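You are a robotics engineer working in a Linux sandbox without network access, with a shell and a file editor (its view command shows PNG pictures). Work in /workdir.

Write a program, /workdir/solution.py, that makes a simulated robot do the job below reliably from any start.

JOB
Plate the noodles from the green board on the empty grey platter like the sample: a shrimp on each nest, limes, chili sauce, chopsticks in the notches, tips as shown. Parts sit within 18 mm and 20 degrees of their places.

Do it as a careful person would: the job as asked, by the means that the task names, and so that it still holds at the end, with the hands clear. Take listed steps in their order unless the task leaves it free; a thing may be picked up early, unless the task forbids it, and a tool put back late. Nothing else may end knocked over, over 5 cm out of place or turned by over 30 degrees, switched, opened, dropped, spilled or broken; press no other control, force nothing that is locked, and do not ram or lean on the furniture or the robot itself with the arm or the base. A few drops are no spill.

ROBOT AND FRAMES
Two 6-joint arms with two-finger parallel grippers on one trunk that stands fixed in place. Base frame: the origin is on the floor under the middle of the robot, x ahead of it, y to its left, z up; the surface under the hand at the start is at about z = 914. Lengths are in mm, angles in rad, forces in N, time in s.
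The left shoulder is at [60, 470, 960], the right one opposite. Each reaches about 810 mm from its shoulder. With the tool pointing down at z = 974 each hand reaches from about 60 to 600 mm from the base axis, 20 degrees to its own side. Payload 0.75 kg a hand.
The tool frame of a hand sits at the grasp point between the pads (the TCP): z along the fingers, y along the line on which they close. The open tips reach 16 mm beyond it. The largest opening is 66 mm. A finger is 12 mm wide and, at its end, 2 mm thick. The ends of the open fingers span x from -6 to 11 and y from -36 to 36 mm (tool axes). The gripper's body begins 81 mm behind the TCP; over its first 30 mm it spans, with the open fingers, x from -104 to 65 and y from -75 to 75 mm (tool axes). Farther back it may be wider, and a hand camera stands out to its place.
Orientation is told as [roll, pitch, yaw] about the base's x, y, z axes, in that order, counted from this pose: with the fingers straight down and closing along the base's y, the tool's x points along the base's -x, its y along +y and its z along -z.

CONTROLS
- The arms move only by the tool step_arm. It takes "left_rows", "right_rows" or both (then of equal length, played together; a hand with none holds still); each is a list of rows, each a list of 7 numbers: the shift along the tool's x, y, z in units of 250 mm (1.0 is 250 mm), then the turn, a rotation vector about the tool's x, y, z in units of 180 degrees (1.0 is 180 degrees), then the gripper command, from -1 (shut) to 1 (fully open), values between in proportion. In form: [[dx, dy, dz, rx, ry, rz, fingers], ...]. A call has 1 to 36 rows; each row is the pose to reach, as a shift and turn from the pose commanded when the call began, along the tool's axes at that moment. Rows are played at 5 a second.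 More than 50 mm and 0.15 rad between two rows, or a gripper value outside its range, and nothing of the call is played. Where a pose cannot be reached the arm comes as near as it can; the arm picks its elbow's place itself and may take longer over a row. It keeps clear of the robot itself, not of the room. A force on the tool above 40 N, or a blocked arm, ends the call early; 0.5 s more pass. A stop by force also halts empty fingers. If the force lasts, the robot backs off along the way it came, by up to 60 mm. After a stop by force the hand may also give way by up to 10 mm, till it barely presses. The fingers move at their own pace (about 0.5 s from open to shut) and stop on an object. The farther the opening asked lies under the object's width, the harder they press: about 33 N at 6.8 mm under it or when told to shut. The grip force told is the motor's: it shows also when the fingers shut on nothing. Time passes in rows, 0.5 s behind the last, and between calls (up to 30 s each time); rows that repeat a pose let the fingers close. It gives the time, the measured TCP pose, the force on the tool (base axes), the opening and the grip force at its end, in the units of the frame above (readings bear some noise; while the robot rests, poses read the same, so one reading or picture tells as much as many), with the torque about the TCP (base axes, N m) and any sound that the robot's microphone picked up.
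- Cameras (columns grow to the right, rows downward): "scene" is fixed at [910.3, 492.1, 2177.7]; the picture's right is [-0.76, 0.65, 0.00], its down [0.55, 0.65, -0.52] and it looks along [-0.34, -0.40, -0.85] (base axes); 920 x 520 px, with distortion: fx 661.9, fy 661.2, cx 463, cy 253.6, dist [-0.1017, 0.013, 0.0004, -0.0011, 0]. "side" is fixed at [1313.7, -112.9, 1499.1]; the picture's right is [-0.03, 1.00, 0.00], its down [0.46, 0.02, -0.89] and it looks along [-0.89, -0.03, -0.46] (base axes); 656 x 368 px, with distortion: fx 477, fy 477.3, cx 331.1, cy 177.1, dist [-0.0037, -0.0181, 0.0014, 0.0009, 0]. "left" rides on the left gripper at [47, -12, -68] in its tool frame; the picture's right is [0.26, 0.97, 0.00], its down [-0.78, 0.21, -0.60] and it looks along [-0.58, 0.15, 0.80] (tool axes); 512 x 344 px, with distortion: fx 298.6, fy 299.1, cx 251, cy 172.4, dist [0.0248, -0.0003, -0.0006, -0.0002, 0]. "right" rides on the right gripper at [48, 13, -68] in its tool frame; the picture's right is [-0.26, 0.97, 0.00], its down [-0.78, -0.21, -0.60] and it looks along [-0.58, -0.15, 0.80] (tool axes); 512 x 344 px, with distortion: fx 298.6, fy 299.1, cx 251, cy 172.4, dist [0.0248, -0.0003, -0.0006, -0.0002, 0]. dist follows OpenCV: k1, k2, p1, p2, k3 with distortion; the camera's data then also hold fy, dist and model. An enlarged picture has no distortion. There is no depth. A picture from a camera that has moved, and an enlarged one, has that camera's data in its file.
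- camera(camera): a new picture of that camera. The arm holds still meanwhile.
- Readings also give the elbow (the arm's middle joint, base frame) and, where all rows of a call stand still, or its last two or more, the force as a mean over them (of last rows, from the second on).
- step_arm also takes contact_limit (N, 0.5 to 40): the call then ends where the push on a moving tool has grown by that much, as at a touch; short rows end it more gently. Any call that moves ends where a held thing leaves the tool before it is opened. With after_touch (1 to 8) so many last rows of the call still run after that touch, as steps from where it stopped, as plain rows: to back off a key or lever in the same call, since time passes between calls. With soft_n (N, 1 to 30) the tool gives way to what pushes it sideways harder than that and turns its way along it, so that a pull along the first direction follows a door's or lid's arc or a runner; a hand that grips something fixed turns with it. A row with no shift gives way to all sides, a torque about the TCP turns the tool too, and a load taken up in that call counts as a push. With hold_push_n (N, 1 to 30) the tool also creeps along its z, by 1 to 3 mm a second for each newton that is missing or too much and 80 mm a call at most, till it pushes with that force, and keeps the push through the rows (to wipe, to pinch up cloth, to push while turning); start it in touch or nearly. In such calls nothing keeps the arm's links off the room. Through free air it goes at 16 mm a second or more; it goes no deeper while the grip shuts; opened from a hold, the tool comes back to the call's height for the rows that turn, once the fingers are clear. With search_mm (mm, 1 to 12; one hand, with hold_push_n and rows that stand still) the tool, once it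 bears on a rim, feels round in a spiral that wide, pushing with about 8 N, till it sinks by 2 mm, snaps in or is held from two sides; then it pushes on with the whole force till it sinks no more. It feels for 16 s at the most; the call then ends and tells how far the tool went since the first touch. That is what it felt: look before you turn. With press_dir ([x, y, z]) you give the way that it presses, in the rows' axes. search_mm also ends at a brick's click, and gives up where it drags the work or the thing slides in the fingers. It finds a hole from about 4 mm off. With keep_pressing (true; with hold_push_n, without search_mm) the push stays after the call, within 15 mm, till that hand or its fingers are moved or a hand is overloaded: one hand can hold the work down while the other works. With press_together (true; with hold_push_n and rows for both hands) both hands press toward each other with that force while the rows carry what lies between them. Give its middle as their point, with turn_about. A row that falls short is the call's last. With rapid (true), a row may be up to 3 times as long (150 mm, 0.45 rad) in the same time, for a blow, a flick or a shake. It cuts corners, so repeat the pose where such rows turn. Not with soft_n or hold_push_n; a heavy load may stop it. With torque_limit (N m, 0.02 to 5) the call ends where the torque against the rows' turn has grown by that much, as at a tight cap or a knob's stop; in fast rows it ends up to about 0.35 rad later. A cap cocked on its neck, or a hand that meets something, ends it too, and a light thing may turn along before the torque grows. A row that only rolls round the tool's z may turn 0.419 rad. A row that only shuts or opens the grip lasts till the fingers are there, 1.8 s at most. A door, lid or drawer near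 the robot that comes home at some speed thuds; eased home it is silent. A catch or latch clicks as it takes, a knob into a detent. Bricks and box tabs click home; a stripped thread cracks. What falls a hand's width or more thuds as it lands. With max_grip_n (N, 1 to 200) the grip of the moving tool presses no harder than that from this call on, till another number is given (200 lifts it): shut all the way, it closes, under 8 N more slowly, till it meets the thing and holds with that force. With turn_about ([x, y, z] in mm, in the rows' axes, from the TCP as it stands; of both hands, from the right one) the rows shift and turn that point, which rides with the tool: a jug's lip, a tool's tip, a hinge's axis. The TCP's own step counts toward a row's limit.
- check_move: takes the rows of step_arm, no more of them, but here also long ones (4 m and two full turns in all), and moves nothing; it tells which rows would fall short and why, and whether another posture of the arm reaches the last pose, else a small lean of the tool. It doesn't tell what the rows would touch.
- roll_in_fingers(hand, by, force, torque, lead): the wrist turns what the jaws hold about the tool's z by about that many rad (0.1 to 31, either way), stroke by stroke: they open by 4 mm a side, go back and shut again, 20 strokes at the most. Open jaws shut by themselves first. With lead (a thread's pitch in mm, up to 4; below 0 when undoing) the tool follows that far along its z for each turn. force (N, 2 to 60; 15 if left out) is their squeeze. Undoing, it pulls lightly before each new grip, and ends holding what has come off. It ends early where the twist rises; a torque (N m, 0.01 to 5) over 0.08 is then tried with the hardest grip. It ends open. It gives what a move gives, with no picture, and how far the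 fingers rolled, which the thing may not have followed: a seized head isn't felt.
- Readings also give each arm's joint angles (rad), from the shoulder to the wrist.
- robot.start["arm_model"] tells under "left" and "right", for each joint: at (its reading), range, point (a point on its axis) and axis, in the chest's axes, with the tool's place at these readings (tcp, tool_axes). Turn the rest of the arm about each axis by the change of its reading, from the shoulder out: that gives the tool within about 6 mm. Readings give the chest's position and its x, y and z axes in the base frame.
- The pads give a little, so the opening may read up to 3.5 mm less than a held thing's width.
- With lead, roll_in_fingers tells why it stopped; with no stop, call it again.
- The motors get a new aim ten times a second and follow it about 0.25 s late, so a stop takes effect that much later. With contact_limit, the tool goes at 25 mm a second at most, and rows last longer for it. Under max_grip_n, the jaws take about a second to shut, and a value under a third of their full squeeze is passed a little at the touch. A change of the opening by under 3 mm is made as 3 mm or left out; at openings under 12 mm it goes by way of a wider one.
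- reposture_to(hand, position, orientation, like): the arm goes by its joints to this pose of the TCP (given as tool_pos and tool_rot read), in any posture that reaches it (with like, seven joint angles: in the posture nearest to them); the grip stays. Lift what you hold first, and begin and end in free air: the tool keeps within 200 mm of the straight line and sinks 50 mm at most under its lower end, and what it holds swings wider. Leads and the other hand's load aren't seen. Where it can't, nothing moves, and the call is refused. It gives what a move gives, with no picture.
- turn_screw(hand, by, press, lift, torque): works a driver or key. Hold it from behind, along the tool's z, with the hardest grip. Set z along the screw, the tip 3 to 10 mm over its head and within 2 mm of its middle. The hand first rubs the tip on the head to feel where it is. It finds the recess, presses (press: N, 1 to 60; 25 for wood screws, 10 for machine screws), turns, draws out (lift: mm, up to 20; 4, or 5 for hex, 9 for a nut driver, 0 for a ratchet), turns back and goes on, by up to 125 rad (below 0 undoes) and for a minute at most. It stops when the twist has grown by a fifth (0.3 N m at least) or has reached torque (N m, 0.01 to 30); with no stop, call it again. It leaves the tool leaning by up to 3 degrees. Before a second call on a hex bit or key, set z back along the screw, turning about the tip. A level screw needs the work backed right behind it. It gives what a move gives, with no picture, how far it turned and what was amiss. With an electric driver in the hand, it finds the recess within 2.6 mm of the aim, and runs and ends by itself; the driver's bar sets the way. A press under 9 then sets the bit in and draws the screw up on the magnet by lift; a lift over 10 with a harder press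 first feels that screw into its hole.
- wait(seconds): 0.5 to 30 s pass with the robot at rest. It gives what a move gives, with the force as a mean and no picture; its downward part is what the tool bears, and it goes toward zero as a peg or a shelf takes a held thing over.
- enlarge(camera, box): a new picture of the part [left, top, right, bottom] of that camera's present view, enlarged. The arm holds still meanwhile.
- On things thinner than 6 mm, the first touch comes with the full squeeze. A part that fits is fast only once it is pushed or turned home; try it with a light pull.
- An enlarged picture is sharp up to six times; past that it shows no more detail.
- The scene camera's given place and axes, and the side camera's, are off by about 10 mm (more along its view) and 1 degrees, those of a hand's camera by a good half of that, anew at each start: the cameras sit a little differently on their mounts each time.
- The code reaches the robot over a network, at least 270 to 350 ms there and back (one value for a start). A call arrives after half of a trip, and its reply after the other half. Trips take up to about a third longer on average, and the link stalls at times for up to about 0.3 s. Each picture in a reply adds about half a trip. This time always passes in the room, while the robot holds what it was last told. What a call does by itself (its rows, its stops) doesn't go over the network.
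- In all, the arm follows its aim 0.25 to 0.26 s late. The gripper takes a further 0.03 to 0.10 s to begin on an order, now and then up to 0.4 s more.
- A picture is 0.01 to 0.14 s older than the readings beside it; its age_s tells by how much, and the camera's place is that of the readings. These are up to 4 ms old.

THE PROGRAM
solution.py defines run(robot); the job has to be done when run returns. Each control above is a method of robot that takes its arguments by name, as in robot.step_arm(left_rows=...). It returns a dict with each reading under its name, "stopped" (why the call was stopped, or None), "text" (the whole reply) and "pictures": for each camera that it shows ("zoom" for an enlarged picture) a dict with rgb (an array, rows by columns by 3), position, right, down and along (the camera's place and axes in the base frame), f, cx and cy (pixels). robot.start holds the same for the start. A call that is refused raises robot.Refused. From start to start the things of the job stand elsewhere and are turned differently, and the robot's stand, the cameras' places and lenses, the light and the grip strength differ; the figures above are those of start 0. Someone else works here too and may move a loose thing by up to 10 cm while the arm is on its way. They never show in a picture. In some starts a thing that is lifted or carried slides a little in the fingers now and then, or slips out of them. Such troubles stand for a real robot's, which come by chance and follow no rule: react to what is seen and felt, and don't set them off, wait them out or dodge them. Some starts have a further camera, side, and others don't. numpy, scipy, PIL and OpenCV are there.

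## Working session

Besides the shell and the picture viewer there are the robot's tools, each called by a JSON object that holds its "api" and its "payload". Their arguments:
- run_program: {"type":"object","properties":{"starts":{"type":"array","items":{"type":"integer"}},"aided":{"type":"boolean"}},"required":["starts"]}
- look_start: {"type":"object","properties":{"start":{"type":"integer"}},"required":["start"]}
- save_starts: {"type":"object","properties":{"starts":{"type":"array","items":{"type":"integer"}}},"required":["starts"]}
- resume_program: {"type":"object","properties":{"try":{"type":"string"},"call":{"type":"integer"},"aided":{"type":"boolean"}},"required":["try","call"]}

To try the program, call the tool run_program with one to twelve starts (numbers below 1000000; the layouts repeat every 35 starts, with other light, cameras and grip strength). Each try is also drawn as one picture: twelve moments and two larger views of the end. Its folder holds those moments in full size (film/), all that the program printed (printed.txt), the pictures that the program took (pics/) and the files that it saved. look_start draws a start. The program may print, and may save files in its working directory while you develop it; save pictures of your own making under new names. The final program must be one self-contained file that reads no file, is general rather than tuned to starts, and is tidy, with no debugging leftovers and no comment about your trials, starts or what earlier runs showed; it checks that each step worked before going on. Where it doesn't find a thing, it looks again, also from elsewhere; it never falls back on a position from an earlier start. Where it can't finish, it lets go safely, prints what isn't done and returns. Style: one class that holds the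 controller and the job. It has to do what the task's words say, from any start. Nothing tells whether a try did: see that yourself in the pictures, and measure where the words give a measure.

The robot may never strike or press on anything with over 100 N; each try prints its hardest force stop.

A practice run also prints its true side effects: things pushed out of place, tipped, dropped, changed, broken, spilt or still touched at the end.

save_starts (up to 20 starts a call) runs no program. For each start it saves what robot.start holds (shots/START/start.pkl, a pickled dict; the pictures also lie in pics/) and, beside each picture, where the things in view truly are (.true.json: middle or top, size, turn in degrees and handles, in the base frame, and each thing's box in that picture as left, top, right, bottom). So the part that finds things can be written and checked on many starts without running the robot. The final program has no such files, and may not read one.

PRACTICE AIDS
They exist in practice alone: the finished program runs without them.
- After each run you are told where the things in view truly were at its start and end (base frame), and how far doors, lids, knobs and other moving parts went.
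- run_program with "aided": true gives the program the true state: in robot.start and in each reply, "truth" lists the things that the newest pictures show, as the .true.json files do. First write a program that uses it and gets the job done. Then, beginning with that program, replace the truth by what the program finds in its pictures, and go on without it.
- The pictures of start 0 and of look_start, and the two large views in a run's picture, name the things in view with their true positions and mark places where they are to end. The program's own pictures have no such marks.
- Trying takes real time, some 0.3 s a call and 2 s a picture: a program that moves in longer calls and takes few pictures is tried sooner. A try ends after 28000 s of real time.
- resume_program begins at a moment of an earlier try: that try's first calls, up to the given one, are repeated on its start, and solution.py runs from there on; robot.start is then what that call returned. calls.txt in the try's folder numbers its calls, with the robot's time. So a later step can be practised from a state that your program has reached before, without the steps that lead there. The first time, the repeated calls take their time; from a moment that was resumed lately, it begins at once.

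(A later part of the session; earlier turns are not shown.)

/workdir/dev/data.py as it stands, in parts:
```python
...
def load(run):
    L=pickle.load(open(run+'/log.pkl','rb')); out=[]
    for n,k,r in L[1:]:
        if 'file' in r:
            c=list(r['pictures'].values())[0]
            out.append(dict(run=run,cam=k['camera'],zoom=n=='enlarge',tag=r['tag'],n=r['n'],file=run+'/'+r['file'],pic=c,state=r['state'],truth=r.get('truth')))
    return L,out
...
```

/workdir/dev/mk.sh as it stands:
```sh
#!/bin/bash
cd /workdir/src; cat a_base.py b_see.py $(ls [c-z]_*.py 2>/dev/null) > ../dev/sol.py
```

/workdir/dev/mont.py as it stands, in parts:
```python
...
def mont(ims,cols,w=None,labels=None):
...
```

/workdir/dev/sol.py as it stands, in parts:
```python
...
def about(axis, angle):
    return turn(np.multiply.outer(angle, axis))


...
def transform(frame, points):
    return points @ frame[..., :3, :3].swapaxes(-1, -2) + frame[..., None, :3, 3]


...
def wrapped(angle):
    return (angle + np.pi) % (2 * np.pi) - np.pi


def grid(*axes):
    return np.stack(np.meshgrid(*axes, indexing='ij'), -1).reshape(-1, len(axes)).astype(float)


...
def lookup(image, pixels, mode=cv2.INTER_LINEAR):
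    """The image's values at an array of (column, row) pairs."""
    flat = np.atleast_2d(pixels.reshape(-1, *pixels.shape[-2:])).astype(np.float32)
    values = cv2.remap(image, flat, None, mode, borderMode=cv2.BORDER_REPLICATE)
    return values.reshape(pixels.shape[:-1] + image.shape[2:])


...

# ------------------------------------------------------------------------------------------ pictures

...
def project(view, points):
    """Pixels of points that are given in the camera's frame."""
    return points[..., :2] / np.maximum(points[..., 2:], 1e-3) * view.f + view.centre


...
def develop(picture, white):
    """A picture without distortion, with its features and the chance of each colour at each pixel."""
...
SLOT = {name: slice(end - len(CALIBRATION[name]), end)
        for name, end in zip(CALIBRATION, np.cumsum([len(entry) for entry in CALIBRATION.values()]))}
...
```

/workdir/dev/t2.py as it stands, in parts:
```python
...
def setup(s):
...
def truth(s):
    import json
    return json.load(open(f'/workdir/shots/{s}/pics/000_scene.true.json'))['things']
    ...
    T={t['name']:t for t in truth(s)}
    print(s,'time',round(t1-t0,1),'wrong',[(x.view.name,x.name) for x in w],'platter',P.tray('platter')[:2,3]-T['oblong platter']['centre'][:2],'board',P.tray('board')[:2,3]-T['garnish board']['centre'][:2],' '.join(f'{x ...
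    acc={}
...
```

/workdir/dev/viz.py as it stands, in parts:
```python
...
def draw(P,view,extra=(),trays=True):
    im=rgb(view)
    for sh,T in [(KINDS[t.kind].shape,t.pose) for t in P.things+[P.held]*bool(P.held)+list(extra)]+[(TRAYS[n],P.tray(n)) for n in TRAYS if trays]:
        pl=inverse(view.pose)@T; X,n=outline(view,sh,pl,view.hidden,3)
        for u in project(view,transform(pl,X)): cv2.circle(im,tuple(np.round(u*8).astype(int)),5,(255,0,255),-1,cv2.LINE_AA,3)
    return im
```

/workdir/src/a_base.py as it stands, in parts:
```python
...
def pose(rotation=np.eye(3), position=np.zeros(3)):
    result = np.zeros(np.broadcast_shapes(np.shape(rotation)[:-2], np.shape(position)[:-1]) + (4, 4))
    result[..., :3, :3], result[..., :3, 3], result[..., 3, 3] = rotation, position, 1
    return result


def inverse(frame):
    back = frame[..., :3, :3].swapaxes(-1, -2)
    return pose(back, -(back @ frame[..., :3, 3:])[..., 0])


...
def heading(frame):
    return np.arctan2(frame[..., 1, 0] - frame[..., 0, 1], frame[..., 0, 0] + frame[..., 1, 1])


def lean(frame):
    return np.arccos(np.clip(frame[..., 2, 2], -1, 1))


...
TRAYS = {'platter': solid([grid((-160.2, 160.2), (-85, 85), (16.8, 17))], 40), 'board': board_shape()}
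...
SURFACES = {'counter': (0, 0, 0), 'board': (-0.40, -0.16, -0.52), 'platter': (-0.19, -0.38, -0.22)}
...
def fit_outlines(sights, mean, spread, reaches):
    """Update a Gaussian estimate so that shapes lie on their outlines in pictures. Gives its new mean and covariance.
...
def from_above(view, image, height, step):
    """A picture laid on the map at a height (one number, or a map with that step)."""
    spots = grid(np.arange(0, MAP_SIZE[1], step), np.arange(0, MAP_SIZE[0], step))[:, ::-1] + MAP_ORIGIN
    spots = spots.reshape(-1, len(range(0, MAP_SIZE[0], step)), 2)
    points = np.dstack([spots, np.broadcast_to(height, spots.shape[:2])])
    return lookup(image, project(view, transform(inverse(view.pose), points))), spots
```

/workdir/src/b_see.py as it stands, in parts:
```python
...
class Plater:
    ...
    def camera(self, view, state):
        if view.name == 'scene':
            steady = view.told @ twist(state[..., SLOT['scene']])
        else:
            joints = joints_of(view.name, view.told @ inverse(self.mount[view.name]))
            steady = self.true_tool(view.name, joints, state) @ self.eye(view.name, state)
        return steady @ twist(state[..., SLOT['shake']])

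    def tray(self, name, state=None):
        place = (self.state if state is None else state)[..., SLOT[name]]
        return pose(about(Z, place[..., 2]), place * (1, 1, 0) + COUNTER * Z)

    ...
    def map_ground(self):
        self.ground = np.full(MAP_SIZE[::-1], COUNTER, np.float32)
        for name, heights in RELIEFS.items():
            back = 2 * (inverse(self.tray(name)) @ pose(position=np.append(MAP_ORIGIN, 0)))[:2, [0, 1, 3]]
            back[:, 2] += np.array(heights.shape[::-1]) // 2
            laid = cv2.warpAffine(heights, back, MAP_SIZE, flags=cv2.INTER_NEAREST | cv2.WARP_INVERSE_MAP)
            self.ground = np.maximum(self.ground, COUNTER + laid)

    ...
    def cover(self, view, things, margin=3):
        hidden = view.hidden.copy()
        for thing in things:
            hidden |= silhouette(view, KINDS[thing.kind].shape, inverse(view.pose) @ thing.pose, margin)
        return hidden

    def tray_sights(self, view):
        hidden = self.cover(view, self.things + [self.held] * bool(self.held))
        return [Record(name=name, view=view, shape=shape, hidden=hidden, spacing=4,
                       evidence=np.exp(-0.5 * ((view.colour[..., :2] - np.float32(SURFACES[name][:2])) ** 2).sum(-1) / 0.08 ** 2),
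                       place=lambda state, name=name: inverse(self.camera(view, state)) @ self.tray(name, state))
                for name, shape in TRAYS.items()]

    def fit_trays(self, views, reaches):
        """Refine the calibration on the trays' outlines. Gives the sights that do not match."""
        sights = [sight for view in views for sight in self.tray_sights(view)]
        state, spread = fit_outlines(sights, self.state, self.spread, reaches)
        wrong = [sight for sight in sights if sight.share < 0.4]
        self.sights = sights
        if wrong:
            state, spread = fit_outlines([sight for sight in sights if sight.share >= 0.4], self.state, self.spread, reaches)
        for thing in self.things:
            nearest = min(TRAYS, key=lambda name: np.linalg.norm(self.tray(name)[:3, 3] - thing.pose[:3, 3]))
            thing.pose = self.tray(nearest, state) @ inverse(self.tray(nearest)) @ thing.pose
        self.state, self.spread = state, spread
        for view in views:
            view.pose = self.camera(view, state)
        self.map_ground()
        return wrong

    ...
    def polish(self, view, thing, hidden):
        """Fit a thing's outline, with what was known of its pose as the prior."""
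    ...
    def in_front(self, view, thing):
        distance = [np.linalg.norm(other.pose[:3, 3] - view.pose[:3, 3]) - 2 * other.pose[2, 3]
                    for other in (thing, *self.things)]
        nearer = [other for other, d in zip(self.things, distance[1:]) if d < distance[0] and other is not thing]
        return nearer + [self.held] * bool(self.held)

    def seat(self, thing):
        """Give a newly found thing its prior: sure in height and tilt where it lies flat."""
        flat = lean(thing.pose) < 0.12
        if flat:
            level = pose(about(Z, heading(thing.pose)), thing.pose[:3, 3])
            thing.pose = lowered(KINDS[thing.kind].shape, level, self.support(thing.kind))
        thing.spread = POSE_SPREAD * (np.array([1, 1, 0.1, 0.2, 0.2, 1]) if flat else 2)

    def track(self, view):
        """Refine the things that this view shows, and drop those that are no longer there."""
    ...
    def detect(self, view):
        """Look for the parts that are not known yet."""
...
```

View /workdir/dev/a.png

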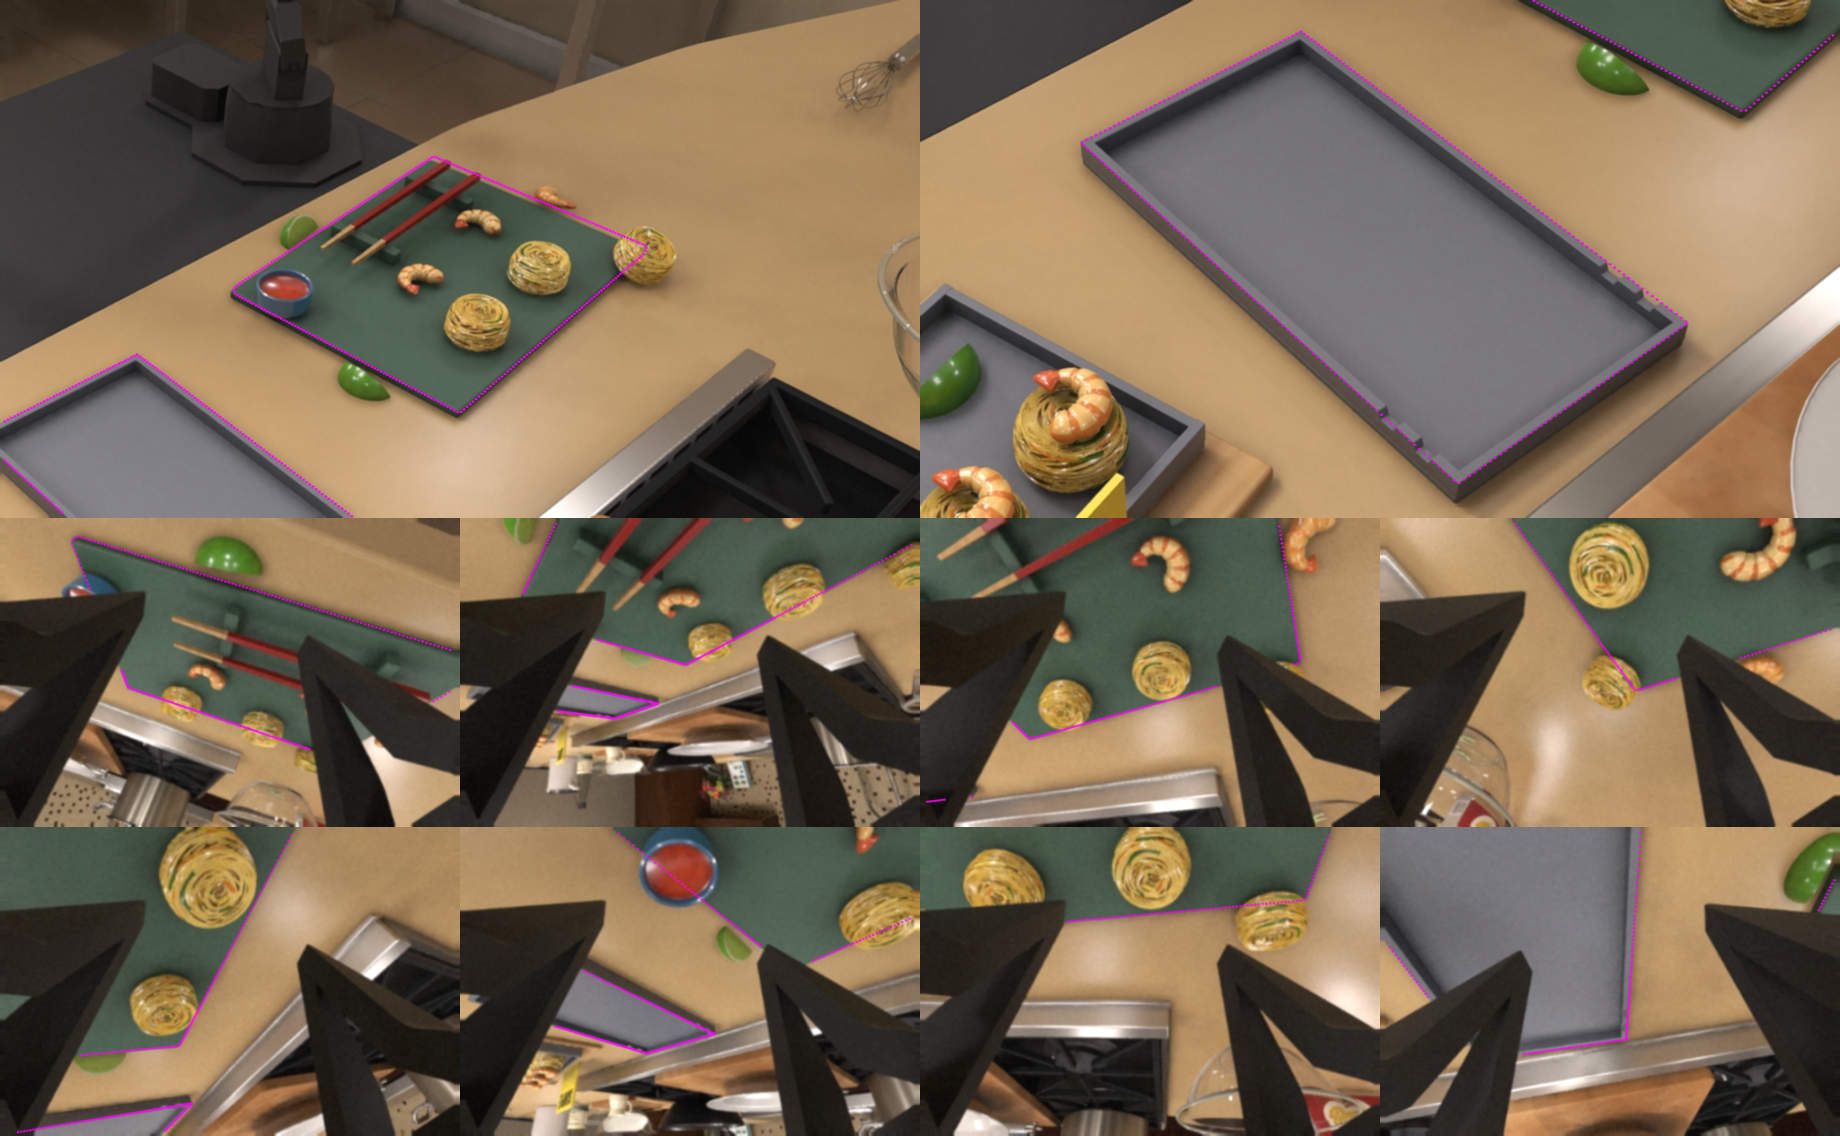

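```bash
cd /workdir && python - <<'E'
p='src/b_see.py'; s=open(p).read()
a=s.index('    def tray_sights('); b=s.index('    def fit_trays(')
s=s[:a]+'''    def tray_sights(self, view):
        """The platter is seen by the top of its rim, the board together with its dark sides."""
        hidden = self.cover(view, self.things + [self.held] * bool(self.held))
        evidence = {name: np.exp(-((view.colour[..., :2] - np.float32(SURFACES[name][:2])) ** 2).sum(-1) / 0.013)
                    for name in TRAYS}
        evidence['board'] = np.clip(-5 * view.colour[..., 2] - 1.75, evidence['board'], 1)
        return [Record(name=name, view=view, shape=shape, hidden=hidden, spacing=4, evidence=evidence[name],
                       place=lambda state, name=name: inverse(self.camera(view, state)) @ self.tray(name, state))
                for name, shape in TRAYS.items()]

'''+s[b:]
open(p,'w').write(s)
E
dev/mk.sh; cd dev; (python t2.py 0 3 7 9 > o0.txt &  python t2.py 12 20 28 31 > o1.txt; wait); cat o0.txt o1.txt | grep -v "   platter"
```

```text
0 time 2.0 wrong [('right', 'board')] platter [1.9 0.4] board [0.8 1.5] p10 b9 p9 b8 p9 b8 b4 p9 b7 p9 b7 p10 b8 b5 b5 p10 p9 b6 p9 p10 b7 p7 b5 p10 b2 p9 b6
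    board scene -40:-0.1±0.1 -20:-0.0±0.2 +0:-0.0±0.2
    board hand  -80:+0.0±1.0 -60:+0.1±0.2 -40:-0.1±0.3 -20:-0.2±0.1 +0:-0.7±0.3 +20:+0.2±0.3 +40:+0.1±0.3
3 time 0.8 wrong [] platter [2.8 2.8] board [1.5 4.4] p10 b9 p10 b10 p10 b8 p10 b10 b7 b5 p10 b9 b9 b7 p9 b5 p9 b7 p10 b7 p9 b7 p9 p10 b9 p8 b6
    board scene -40:+0.1±0.2 +0:+0.1±0.2
    board hand  -80:-0.2±1.6 -60:-0.2±0.8 -40:-0.0±0.4 -20:-0.0±0.3 +20:-0.2±0.1 +40:+0.1±0.3 +60:-0.4±0.5
7 time 0.9 wrong [] platter [ 2.2 -3.4] board [ 4.3 -2. ] p10 b8 p10 b6 b4 p9 b7 b7 b7 p9 b6 b8 b8 p9 b7 p8 b7 p9 b7 p9 b6 p9 b8 p10 p10 b8
    board scene -60:-0.2±0.4 -40:-0.2±0.4 +20:+0.0±0.2
    board hand  -80:-0.0±0.7 -60:+0.1±0.8 -40:-0.0±0.2 -20:-0.2±0.4 +0:-0.2±0.1 +20:-0.0±0.3 +40:+0.2±0.2 +60:-0.0±0.4
9 time 1.3 wrong [('right', 'board')] platter [ 2.  -1.8] board [2.4 0.3] p10 b8 p10 b8 b8 p9 b8 b8 p7 b6 p10 b7 b8 p7 b6 p9 p9 p9 b8 p9 p8 b4 p10
    board scene -40:+0.0±0.1 +0:+0.0±0.1 +20:+0.2±0.2
    board hand  -60:+0.2±1.1 -40:-0.1±0.2 -20:+0.1±0.3 +40:-0.1±0.1 +60:-0.4±0.2
12 time 0.8 wrong [] platter [-5.4 -0.9] board [-5.1  1.2] p9 b9 p9 b9 p8 b6 p8 b7 p9 b8 p8 b8 p9 b8 p9 b9 p10 p9 b8 p10 p9 b6 p9 p9 b7 p10 b8
    board scene -60:+0.1±0.3 +20:+0.1±0.3 +40:+0.2±0.1
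    board hand  -80:+0.4±1.1 -60:-0.1±0.5 -40:-0.1±0.3 -20:+0.1±0.1 +40:+0.1±0.2
20 time 1.4 wrong [('left', 'platter')] platter [-0.6 -2. ] board [ 0.5 -0.7] p10 b8 p10 b9 b8 p9 b7 p0 b8 b8 p8 b9 p9 b6 b8 p10 b10 p9 b6 p10 b7 p9 p7 b5 p10 p10
    board scene -60:-0.0±0.3 +20:+0.1±0.1 +40:+0.1±0.4
    board hand  -80:-0.0±0.4 -60:-0.2±0.4 -40:-0.0±0.3 -20:-0.2±0.2 +0:-0.1±0.1 +20:-0.0±0.2 +40:+0.1±0.9 +60:-0.1±0.8
28 time 0.9 wrong [] platter [-1.8 -4.5] board [ 2.2 -3.4] p10 b8 p9 b8 b9 b7 p7 b6 b7 b9 b7 b7 p10 b7 p10 b7 p9 p9 b6 p10 b7 p10 b7 p10 b8
    board scene -60:+0.0±0.3 -40:-0.2±0.1 +20:+0.0±0.1
    board hand  -80:-0.3±1.2 -60:-0.0±0.7 -40:-0.1±0.4 +0:-0.5±0.4 +20:-0.0±0.4 +40:+0.2±0.1 +60:-0.4±0.2
31 time 0.9 wrong [] platter [ 3.8 -1.2] board [3.3 0.8] p9 b8 p10 b9 b6 b9 b6 p9 b6 b8 b8 b6 p9 p10 b8 p9 b6 p10 p10 p10 b7 p10
    board scene -60:+0.1±0.4 -20:-0.6±0.4 +0:-0.4±0.6 +40:+0.1±0.1
    board hand  -80:-0.0±1.0 -60:+0.1±0.8 -40:-0.1±0.2 -20:-1.1±1.0 +20:+0.4±0.3 +60:-0.3±0.3
```

```bash
cd /workdir/dev; cat > s5.py <<'E'
from sol import *; import pickle; from mont import mont; from viz import rgb
ims=[]
for s in range(35):
    st=pickle.load(open(f'../shots/{s}/start.pkl','rb')); v=develop(st['pictures']['scene'],np.array([.2,.35,5.])); v.pose=v.told
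    import json; T={t['name']:t for t in json.load(open(f'../shots/{s}/pics/000_scene.true.json'))['things']}
    def top(img,c,a,z,W,H,k):
        g=grid(np.arange(-H,H,1/k)[::-1],np.arange(-W,W,1/k))[:,::-1].reshape(int(2*H*k),-1,2); p=np.dstack([g@about(Z,a)[:2,:2].T+c,np.full(g.shape[:2],z)])
        return lookup(img,project(v,transform(inverse(v.pose),p))),p
    ch,p=top(v.chance['platter']+v.chance['nest']*.0,(440,-520),0,940,210,260,.5)
    m=cv2.morphologyEx(((ch>.5)&(p[...,0]>255)).astype(np.uint8),cv2.MORPH_OPEN,np.ones((2,2),np.uint8)); m=cv2.morphologyEx(m,cv2.MORPH_CLOSE,np.ones((7,7),np.uint8)); n,l=cv2.connectedComponents(m)
    best=None
    for k in range(1,n):
        q=p[l==k][:,:2].astype(np.float32); c,sz,a=cv2.minAreaRect(q)
        if np.hypot(*(np.array(c)-T['oblong platter']['centre'][:2]))>150 and c[1]<T['oblong platter']['centre'][1]-150 and len(q)>(best or (0,))[0]: best=len(q),c,np.radians(a+90*(sz[0]<sz[1])),sz
    _,c,a,sz=best
    r,_=top(v.chance['red'],c,a,940,170,110,1); 
    if r[:,:70].sum()>r[:,-70:].sum(): a+=np.pi
    im,_=top(rgb(v),c,a,945,185,125,.8); cv2.putText(im,f'{s} {np.degrees(wrapped(a)):.0f} / {T["oblong platter"]["yaw"]:.0f}',(3,14),0,.45,(0,255,0)); ims.append(im)
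cv2.imwrite('a.png',mont(ims,6))
E
python s5.py
```

```text
(no output)
```

View /workdir/dev/a.png

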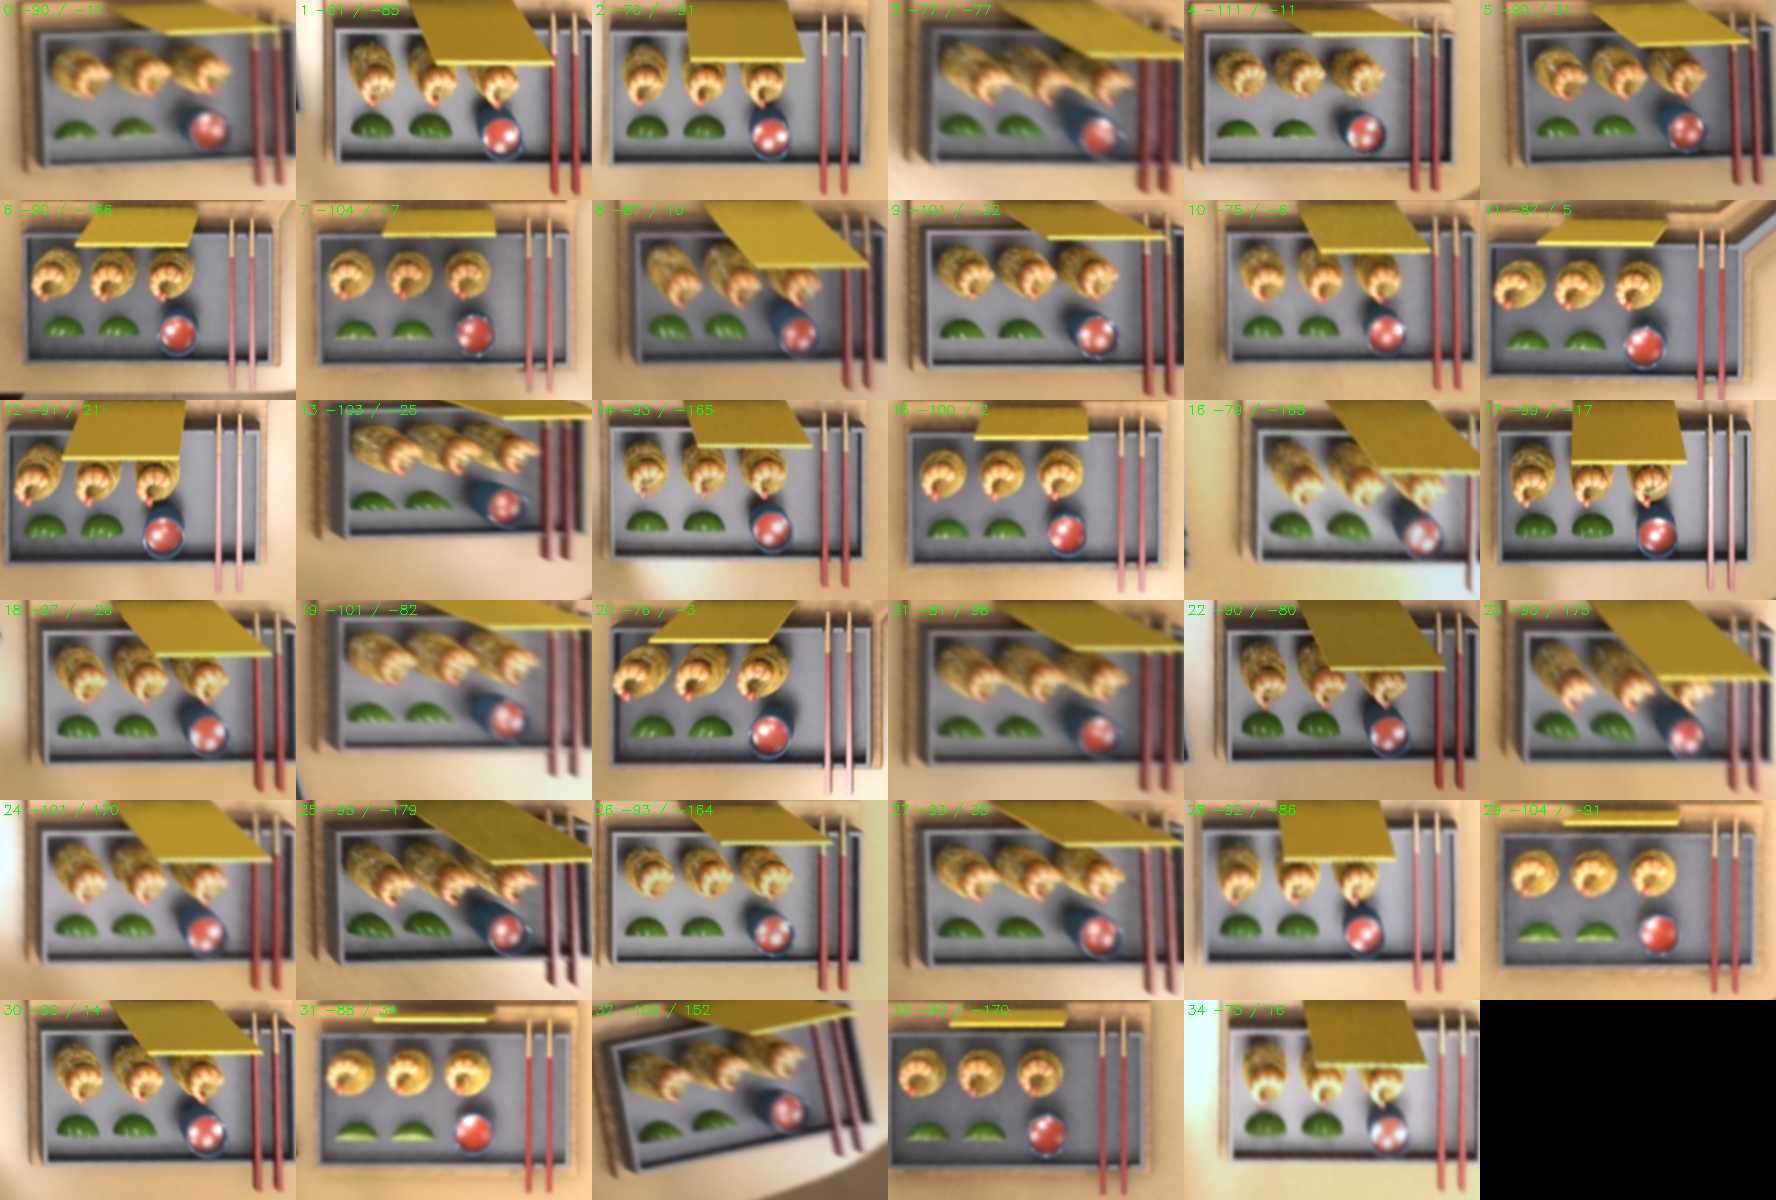

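```bash
cd /workdir/dev; cat > s6.py <<'E'
from t2 import *; from viz import *; import sol
ims=[]
for s in map(int,sys.argv[1:]):
    P,E,get,views=setup(s); P.fit_trays(views,(25,25,20,15,12,10,8,6,5,4,3,3,2,2,1.5))
    es=[e for e in E if 'sample' in e['tag']]; v=get(es[0])
    T={t['name']:t for t in truth(s)}
    ch,sp=from_above(v,v.chance['platter'],940,2) 
    # rough pose
    g=grid(np.arange(-760,-250,2),np.arange(255,660,2))[:,::-1].reshape(255,-1,2); p=np.dstack([g,np.full(g.shape[:2],940.)])
    ch=lookup(v.chance['platter']*~v.hidden,project(v,transform(inverse(v.pose),p))); m=cv2.morphologyEx((ch>.5).astype(np.uint8),cv2.MORPH_OPEN,np.ones((2,2),np.uint8)); m=cv2.morphologyEx(m,cv2.MORPH_CLOSE,np.ones((7,7),np.uint8))
    m[(np.abs(transform(inverse(P.tray('platter')),p)[...,:2])<(175,100)).all(-1)]=0
    n,l,stt,_=cv2.connectedComponentsWithStats(m); q=g[l==1+stt[1:,4].argmax()].astype(np.float32); c,sz,a=cv2.minAreaRect(q); a=np.radians(a+90*(sz[0]<sz[1]))
    if np.sin(a)>0: a+=np.pi
    place=lambda x:pose(about(Z,x[...,3]),x[...,:3])
    sg=P.tray_sights(v)[0]; sg.place=lambda x:inverse(v.pose)@place(x)
    x,_=fit_outlines([sg],np.array([*c,924,a]),np.diag([20,20,10,.1])**2,(15,12,10,8,6,4,3,2,2,1.5,1))
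    F=place(x); 
    # move the camera so that the sample lies where the platter is
    v.pose=P.tray('platter')@inverse(F)@v.pose; P.state[SLOT['board']][:2]=2000; P.map_ground(); P.things=[]
    P.out_of_bounds=lambda spots:(np.abs(transform(inverse(P.tray('platter')),np.dstack([spots,spots[...,:1]]))[...,:2])>(160,85)).any(-1)
    P.detect(v); P.track(v); ims.append(draw(P,v))
    print(s,'z',x[2].round(1),'share',round(sg.share,2))
    for t in sorted(P.things,key=lambda t:(t.kind,(inverse(P.tray('platter'))@t.pose)[0,3])):
        L=inverse(P.tray('platter'))@t.pose; print('   ',t.kind[:2],L[:3,3],round(np.degrees(heading(L))),round(np.degrees(lean(L))),round(t.match,2),end=';')
    print()
cv2.imwrite(f's6_{sys.argv[1]}.png',mont(ims,2))
E
(python s6.py 0 3 7 9 > o0.txt &  python s6.py 31 20 28 12 > o1.txt; wait); cat o0.txt o1.txt
```

```text
0 z 924.4 share 0.59
    di [ 73.1 -40.7  16.2] 3 1 0.89;    li [-80.4 -42.5  15.6] 1 1 0.75;    li [ -6.1 -42.5  15.6] -7 1 0.73;    sh [88.2 25.  12.6] 20 1 0.95;    st [136.   -1.1  21.4] 0 0 0.85;    st [177.6  -2.    4.5] 1 1 0.85;
3 z 925.4 share 0.52
    di [ 75.5 -41.6  16.3] -91 1 0.91;    li [-77.3 -42.3  15.4] -6 2 0.83;    li [ -5.1 -42.5  15.5] -6 2 0.83;    sh [-50.3  15.7  13.8] 21 4 0.98;    st [163.5  -1.4  20.2] 0 1 0.72;
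7 z 924.1 share 0.8
    di [ 40.1 -40.7  16. ] 7 0 0.85;    li [-113.2  -42.3   15.4] 3 1 0.83;    li [-39.9 -42.2  15.4] -1 1 0.82;    sh [-122.3   25.9   12.7] 18 2 0.98;    sh [-46.4  26.6  15.2] 20 7 0.98;    sh [29.4 26.7 15.4] 18 11 0.99;    st [108.2   2.7  18. ] 0 2 0.88;    st [134.2  11.2  18. ] 0 2 0.99;
9 z 925.3 share 0.81
    di [ 40.8 -40.5  16.1] 2 1 0.88;    li [-111.4  -42.    15.5] -4 3 0.81;    li [-41.4 -41.9  15.5] 5 2 0.78;    sh [-99.5  23.2  12.7] 20 1 0.97;    sh [-23.4  23.   12.7] 20 1 0.93;    st [107.6 -62.2  17.5] -179 0 0.68;    st [133.7  -2.7  18. ] 0 0 0.87;
31 z 924.3 share 0.95
    di [ 39.7 -41.   15.9] 132 1 0.91;    li [-112.9  -42.3   15.3] 0 3 0.82;    li [-40.7 -42.4  15.3] 0 3 0.81;    sh [-126.4   31.9   14.9] 17 17 0.96;    sh [-51.7  31.5  12.7] 19 0 0.98;    sh [23.9 31.4 12.8] 19 1 0.93;    st [108.3  14.   18. ] 0 4 0.8;    st [134.1 -53.3  17.4] -180 2 0.8;
20 z 924.2 share 0.79
    di [ 39.7 -40.9  15.8] -168 2 0.89;    li [-113.6  -41.6   15.4] 4 3 0.89;    li [-41.3 -41.5  15.3] 4 3 0.88;    sh [-133.2   22.4   16.3] 20 4 0.96;    sh [-59.1  20.7  12.7] 17 2 0.94;    sh [17.5 20.8 12.9] 19 2 0.89;    st [134.9  -3.5  17.9] 0 5 0.78;
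28 z 924.3 share 0.8
    di [ 40.2 -41.5  15.9] -73 0 0.89;    li [-112.   -41.7   15.3] -2 2 0.8;    li [-39.9 -41.6  15.3] -2 3 0.79;    sh [-115.9   13.2   12.7] 21 2 0.99;    sh [-40.6  12.9  12.7] 22 1 0.93;    sh [34.3 13.  12.7] 24 1 0.95;    st [133.9   3.1  18. ] 0 3 0.81;
12 z 931.2 share 0.09
    di [-10.7  64.1  25.4] 141 11 0.86;    sh [46.3 74.8 25.2] -79 1 0.81;
```

View /workdir/dev/s6_31.png

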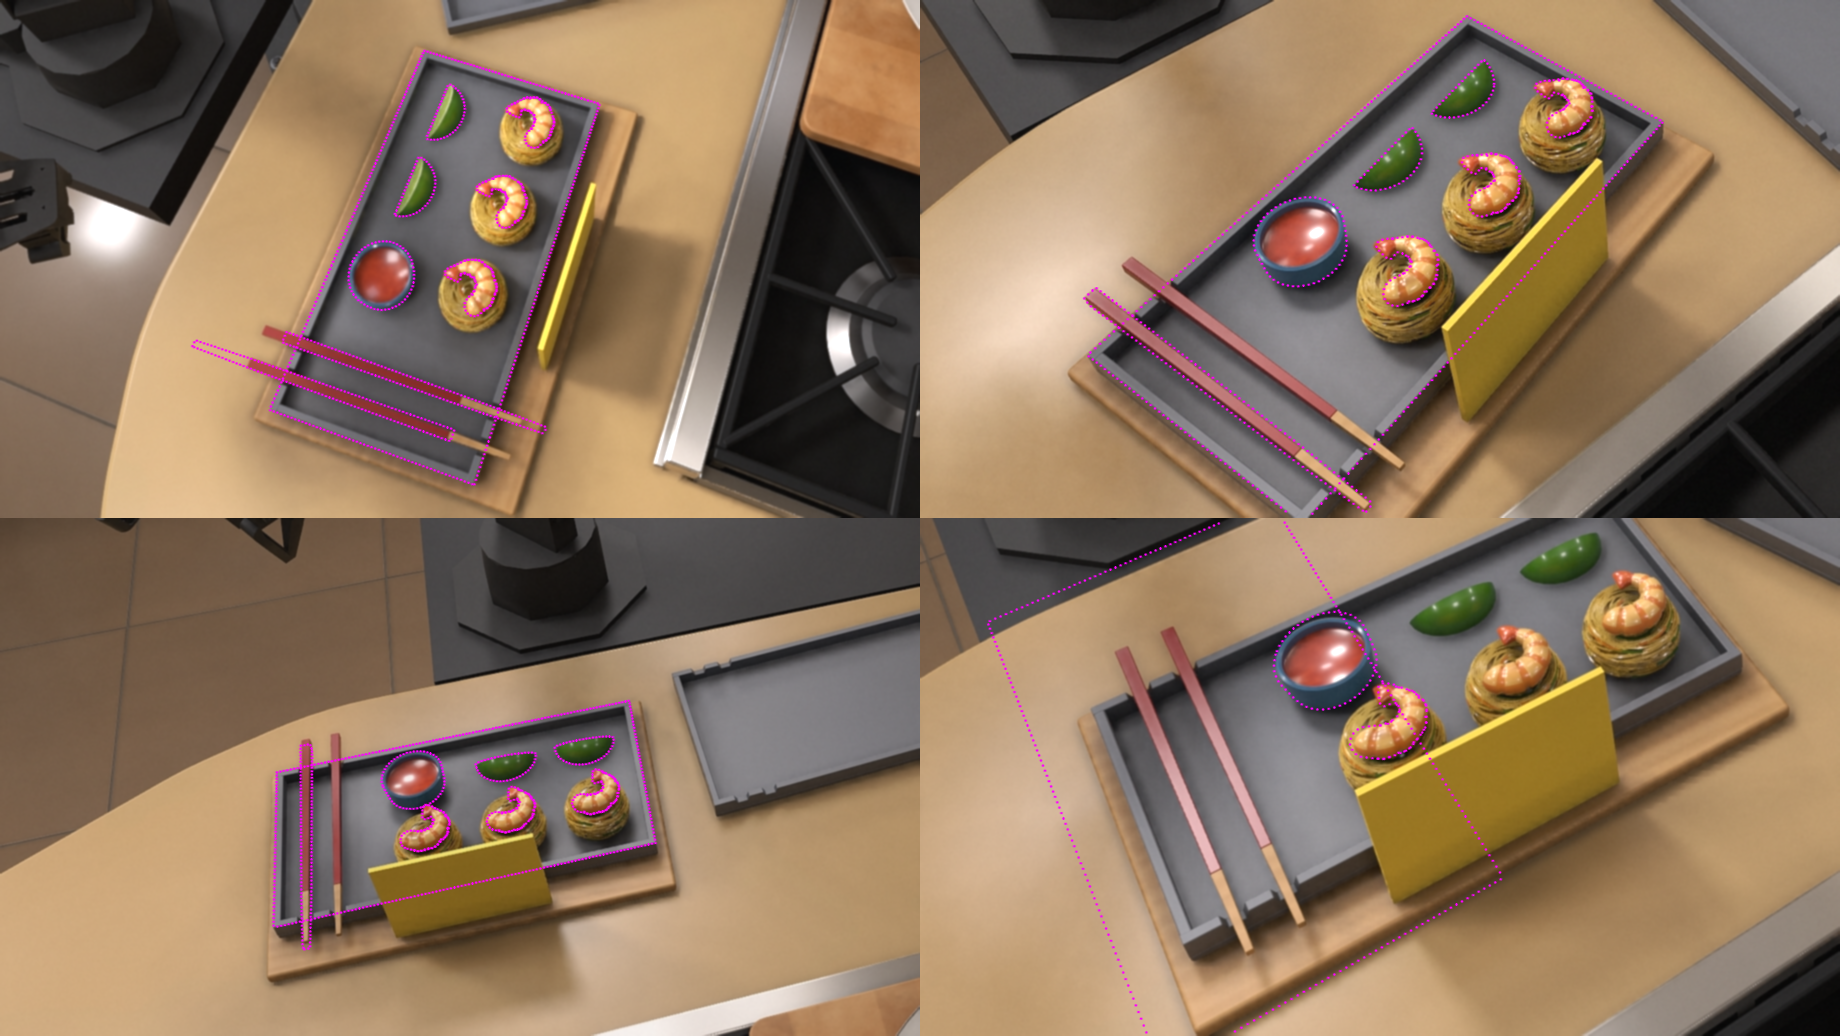

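```bash
cd /workdir/dev; python - <<'E'
s=open('s6.py').read()
s=s.replace("P.detect(v); P.track(v);","""
    for k,u,vv,a in [('nest',-115,36,0),('nest',-40,36,0),('nest',35,36,0),('shrimp',-115,36,.35),('shrimp',-40,36,.35),('shrimp',35,36,.35),('stick',108,0,0),('stick',134,0,0),('dish',40,-41,0),('lime',-112,-42,0),('lime',-40,-42,0)]:
        t=Record(kind=k,pose=P.tray('platter')@pose(about(Z,a),(u,vv,0)),match=0); P.seat(t); t.spread=np.diag([4,4,.3,.005,.005,.2])**2; P.things.append(t)
    for it in range(3):
        for t in P.things[::-1]:
            t.spread=np.diag([4,4,.3,.005,.005,.2])**2; P.polish(v,t,P.cover(v,P.in_front(v,t))); t.match=t.edge
   """)
open('s6.py','w').write(s)
E
(python s6.py 7 9 > o0.txt &  python s6.py 31 20 28 > o1.txt; wait); cat o0.txt o1.txt
```

```text
7 z 924.1 share 0.8
    di [ 40.1 -40.7  16. ] 0 0 0.87;    li [-113.9  -42.4   15.4] 6 0 0.65;    li [-37.8 -42.5  15.4] -9 0 0.65;    ne [-115.8   35.2   19.9] -1 0 0.97;    ne [-42.5  35.2  19.9] 5 0 0.92;    ne [31.  35.4 19.9] 2 0 0.95;    sh [-116.1   36.8   42.6] 19 0 0.87;    sh [-43.1  36.8  42.6] 20 0 0.88;    sh [30.4 36.8 42.6] 18 0 0.8;    st [108.2  -3.6  18. ] 0 0 0.94;    st [134.2  -3.4  18. ] 0 0 0.98;
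9 z 925.3 share 0.81
    di [ 41.  -40.5  15.9] 2 0 0.99;    li [-114.2  -42.2   15.4] 6 0 0.68;    li [-38.2 -42.2  15.4] -7 0 0.7;    ne [-114.6   35.6   19.9] -7 0 0.86;    ne [-41.   35.8  19.9] -1 0 0.86;    ne [31.9 35.2 19.9] 5 0 0.84;    sh [-116.9   37.3   42.6] 19 0 0.75;    sh [-43.2  37.2  42.6] 21 0 0.69;    sh [30.3 37.3 42.6] 19 0 0.77;    st [107.6  -3.7  18. ] 0 0 0.77;    st [133.3  -3.5  18. ] 0 0 0.83;
31 z 924.3 share 0.95
    di [ 39.8 -40.9  16. ] 0 0 0.76;    li [-112.3  -42.2   15.4] -1 0 0.97;    li [-40.1 -42.2  15.4] -1 0 0.98;    ne [-116.2   35.3   20. ] -3 0 0.93;    ne [-42.6  35.3  20. ] 6 0 0.99;    ne [31.  35.4 19.9] -3 0 0.94;    sh [-116.6   35.9   42.6] 19 0 0.83;    sh [-43.2  36.   42.6] 20 0 0.79;    sh [35.  36.  42.6] 20 0 0.3;    st [108.2  -4.4  18. ] 0 0 0.79;    st [134.2  -4.3  18. ] 0 0 0.77;
20 z 924.2 share 0.79
    di [ 39.7 -40.9  15.9] 3 0 0.96;    li [-113.8  -42.    15.4] 4 0 0.9;    li [-41.6 -42.   15.4] 4 0 0.85;    ne [-116.5   35.6   19.9] -2 0 0.9;    ne [-43.3  35.5  19.9] 4 0 0.71;    ne [30.3 35.4 19.9] -4 0 0.72;    sh [-116.5   37.1   42.6] 20 0 0.86;    sh [-43.2  37.2  42.6] 20 0 0.84;    sh [30.1 37.2 42.6] 20 0 0.81;    st [108.7  -3.5  18. ] 0 0 0.8;    st [134.8  -3.5  18. ] 0 0 0.83;
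28 z 924.3 share 0.8
    di [ 40.2 -41.4  16. ] -1 0 0.91;    li [-111.3  -42.1   15.4] -5 0 0.86;    li [-38.7 -42.3  15.4] -6 0 0.78;    ne [-116.    35.1   19.9] 1 0 0.85;    ne [-41.7  36.6  20. ] 4 0 0.61;    ne [35. 36. 20.] 0 0 0.34;    sh [-117.1   37.3   42.6] 22 0 0.9;    sh [-43.7  37.   42.6] 22 0 0.81;    sh [35.  36.  42.6] 20 0 0.3;    st [107.9  -2.8  18. ] 0 0 0.95;    st [133.9  -2.6  18. ] 0 0 0.88;
```

```bash
cd /workdir
cat runs/008_start40/solution.py | head -50; cd dev; cat > s7.py <<'E'
exec(open('s5.py').read().replace("    im,_=top(rgb","    F=pose(about(Z,a),(*c,0)); Pl=pose(about(Z,np.radians(T['oblong platter']['yaw'])),T['oblong platter']['centre']); cs=transform(Pl,grid((-160,160),(-85,85),(0,))); card=transform(F,np.array([[-70,100,0],[80,100,0.]])); near=transform(F,grid((-180,),(-100,100),(0,)))\n    print(s,'platter',Pl[:2,3].round(),'miny',cs[:,1].min().round(),'x',cs[:,0].min().round(),cs[:,0].max().round(),'sample',np.round(c),'tray end',near[:,1].max().round(),'card',card[:,:2].round().ravel())\n    im,_=top(rgb"))
E
python s7.py
```

```text
import sys; sys.path.insert(0,'/workdir/dev')
from rec import *
I=[0,1,3,4,5,6]
def run(robot):
    rng=np.random.default_rng(int(abs(robot.start['pictures']['scene']['position'][0])*10)); log=[]; cmd={}; Q={}
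    for h in SG:
        T=pose(rz(0.4*SG[h])@ry(-.3)@DOWN,[520,-250*SG[h],1100]); r=robot.reposture_to(hand=h,position=list(map(float,T[:3,3])),orientation=list(map(float,R2rpy(T[:3,:3])))); cmd[h]=T; Q[h]=ik(h,T)[0]
        if h=='left': print(r['text'][:900])
    def mv(tq,n,tag,hold=0):
        rows={}
        for h in SG:
            W=[]
            for i in range(1,n+1):
                D=inv(cmd[h])@fk0(h,Q[h]+(tq[h]-Q[h])*i/n); W.append([float(x) for x in(*D[:3,3]/250,*vr(D[:3,:3])/np.pi,1)])
            rows[h+'_rows']=W+W[-1:]*hold
        r=robot.step_arm(**rows)
        for h in SG:
            log.append(dict(h=h,tag=tag,q0=Q[h],qc=tq[h],q=ik(h,tool(r,h))[0],n=n,F=r[h+'_contact_force'],t=r['t'],stopped=r['stopped'])); Q[h]=tq[h]; cmd[h]=fk0(h,tq[h])
    mv(dict(Q),1,'still'); mv(dict(Q),10,'still')
    d=np.radians([.15,.25,0,.25,.25,.25,.25])
    for s in [1]*8+[-1]*12+[1]*8: mv({h:Q[h]+s*d for h in SG},1,'stair')
    for k in range(36):
        tq={}
        for h in SG:
            while True:
                if k%3==0:
                    p=np.array([rng.uniform(300,640),-SG[h]*rng.uniform(160,420),rng.uniform(1080,1140)]); az=np.arctan2(p[1]+470*SG[h],p[0]-60)
                    T=pose(rz(az)@ry(-rng.uniform(0,.7))@rz(rng.uniform(-1,1))@DOWN,p)
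                else: T=pose(cmd[h][:3,:3],cmd[h][:3,3]+(rng.normal(size=3)*[6,6,3]+[0,0,-30] if k%3==1 else rng.normal(size=3)*12))
                q=ik(h,T)
                if q is not None and q[1]<592 and q[0][5]<2.1: break
            tq[h]=q[0]
        mv(tq,22 if k%3==0 else 4,'big' if k%3==0 else 'small')
        if k%6==1: mv(dict(Q),5,'still')
    pickle.dump(log,open('log.pkl','wb'))
0 platter [ 468. -164.] miny -278.0 x 295.0 641.0 sample [ 434. -507.] tray end -327.0 card [ 534. -437.  534. -587.]
1 platter [ 465. -167.] miny -334.0 x 366.0 564.0 sample [ 426. -518.] tray end -336.0 card [ 528. -450.  525. -600.]
2 platter [ 472. -132.] miny -293.0 x 384.0 560.0 sample [ 513. -516.] tray end -312.0 card [ 583. -415.  635. -556.]
3 platter [405. -68.] miny -243.0 x 286.0 524.0 sample [ 447. -419.] tray end -222.0 card [ 529. -329.  562. -475.]
4 platter [ 468. -219.] miny -333.0 x 295.0 641.0 sample [ 474. -564.] tray end -361.0 card [ 593. -534.  540. -674.]
5 platter [ 464. -143.] miny -298.0 x 283.0 645.0 sample [ 457. -534.] tray end -354.0 card [ 557. -464.  557. -614.]
6 platter [521. -97.] miny -218.0 x 345.0 697.0 sample [ 465. -453.] tray end -272.0 card [ 566. -384.  564. -534.]
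7 platter [456. -43.] miny -147.0 x 287.0 625.0 sample [ 506. -455.] tray end -257.0 card [ 619. -411.  584. -557.]
8 platter [ 486. -209.] miny -320.0 x 314.0 658.0 sample [ 457. -517.] tray end -332.0 card [ 553. -441.  561. -591.]
9 platter [ 533. -147.] miny -304.0 x 352.0 714.0 sample [ 501. -507.] tray end -311.0 card [ 613. -458.  583. -605.]
10 platter [ 454. -139.] miny -240.0 x 286.0 622.0 sample [ 501. -465.] tray end -266.0 card [ 580. -372.  618. -517.]
11 platter [ 454. -148.] miny -247.0 x 287.0 621.0 sample [ 462. -609.] tray end -424.0 card [ 558. -534.  566. -683.]
12 platter [496. -69.] miny -206.0 x 316.0 676.0 sample [ 450. -403.] tray end -221.0 card [ 552. -336.  548. -486.]
13 platter [ 529. -112.] miny -257.0 x 348.0 710.0 sample [ 577. -405.] tray end -207.0 card [ 690. -360.  656. -506.]
14 platter [513. -92.] miny -216.0 x 336.0 690.0 sample [ 470. -483.] tray end -297.0 card [ 574. -419.  565. -569.]
15 platter [ 487. -157.] miny -248.0 x 324.0 650.0 sample [ 458. -555.] tray end -360.0 card [ 569. -503.  543. -651.]
16 platter [526. -71.] miny -195.0 x 349.0 703.0 sample [ 532. -345.] tray end -149.0 card [ 617. -257.  646. -404.]
17 platter [ 514. -226.] miny -354.0 x 336.0 692.0 sample [ 456. -610.] tray end -416.0 card [ 566. -558.  542. -706.]
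18 platter [441. -87.] miny -234.0 x 260.0 622.0 sample [ 449. -398.] tray end -208.0 card [ 557. -340.  539. -489.]
19 platter [ 503. -152.] miny -322.0 x 397.0 609.0 sample [ 567. -510.] tray end -314.0 card [ 678. -460.  650. -608.]
20 platter [ 501. -120.] miny -213.0 x 337.0 665.0 sample [ 490. -464.] tray end -265.0 card [ 571. -372.  606. -518.]
21 platter [ 499. -153.] miny -323.0 x 393.0 605.0 sample [ 500. -531.] tray end -337.0 card [ 587. -446.  611. -594.]
22 platter [ 492. -165.] miny -337.0 x 381.0 603.0 sample [ 520. -498.] tray end -318.0 card [ 620. -428.  620. -578.]
23 platter [ 468. -169.] miny -268.0 x 301.0 635.0 sample [ 502. -464.] tray end -284.0 card [ 602. -394.  602. -544.]
24 platter [468. -73.] miny -184.0 x 296.0 640.0 sample [ 525. -416.] tray end -220.0 card [ 636. -366.  608. -513.]
25 platter [ 474. -148.] miny -236.0 x 313.0 635.0 sample [ 546. -475.] tray end -287.0 card [ 652. -415.  639. -564.]
26 platter [502. -53.] miny -179.0 x 325.0 679.0 sample [ 548. -417.] tray end -233.0 card [ 651. -352.  644. -502.]
27 platter [ 518. -105.] miny -266.0 x 338.0 698.0 sample [ 469. -476.] tray end -291.0 card [ 573. -412.  564. -562.]
28 platter [ 397. -201.] miny -367.0 x 301.0 493.0 sample [ 434. -567.] tray end -385.0 card [ 536. -500.  532. -650.]
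29 platter [ 376. -168.] miny -329.0 x 288.0 464.0 sample [ 458. -569.] tray end -371.0 card [ 572. -525.  536. -671.]
30 platter [ 494. -104.] miny -225.0 x 318.0 670.0 sample [ 521. -478.] tray end -298.0 card [ 621. -408.  621. -558.]
31 platter [ 482. -213.] miny -373.0 x 302.0 662.0 sample [ 465. -570.] tray end -387.0 card [ 563. -497.  568. -647.]
32 platter [ 454. -185.] miny -335.0 x 273.0 635.0 sample [ 430. -515.] tray end -313.0 card [ 547. -481.  499. -623.]
33 platter [467. -25.] miny -136.0 x 295.0 639.0 sample [ 431. -397.] tray end -217.0 card [ 531. -327.  531. -477.]
34 platter [ 469. -169.] miny -295.0 x 292.0 646.0 sample [ 517. -510.] tray end -308.0 card [ 592. -413.  636. -557.]
```

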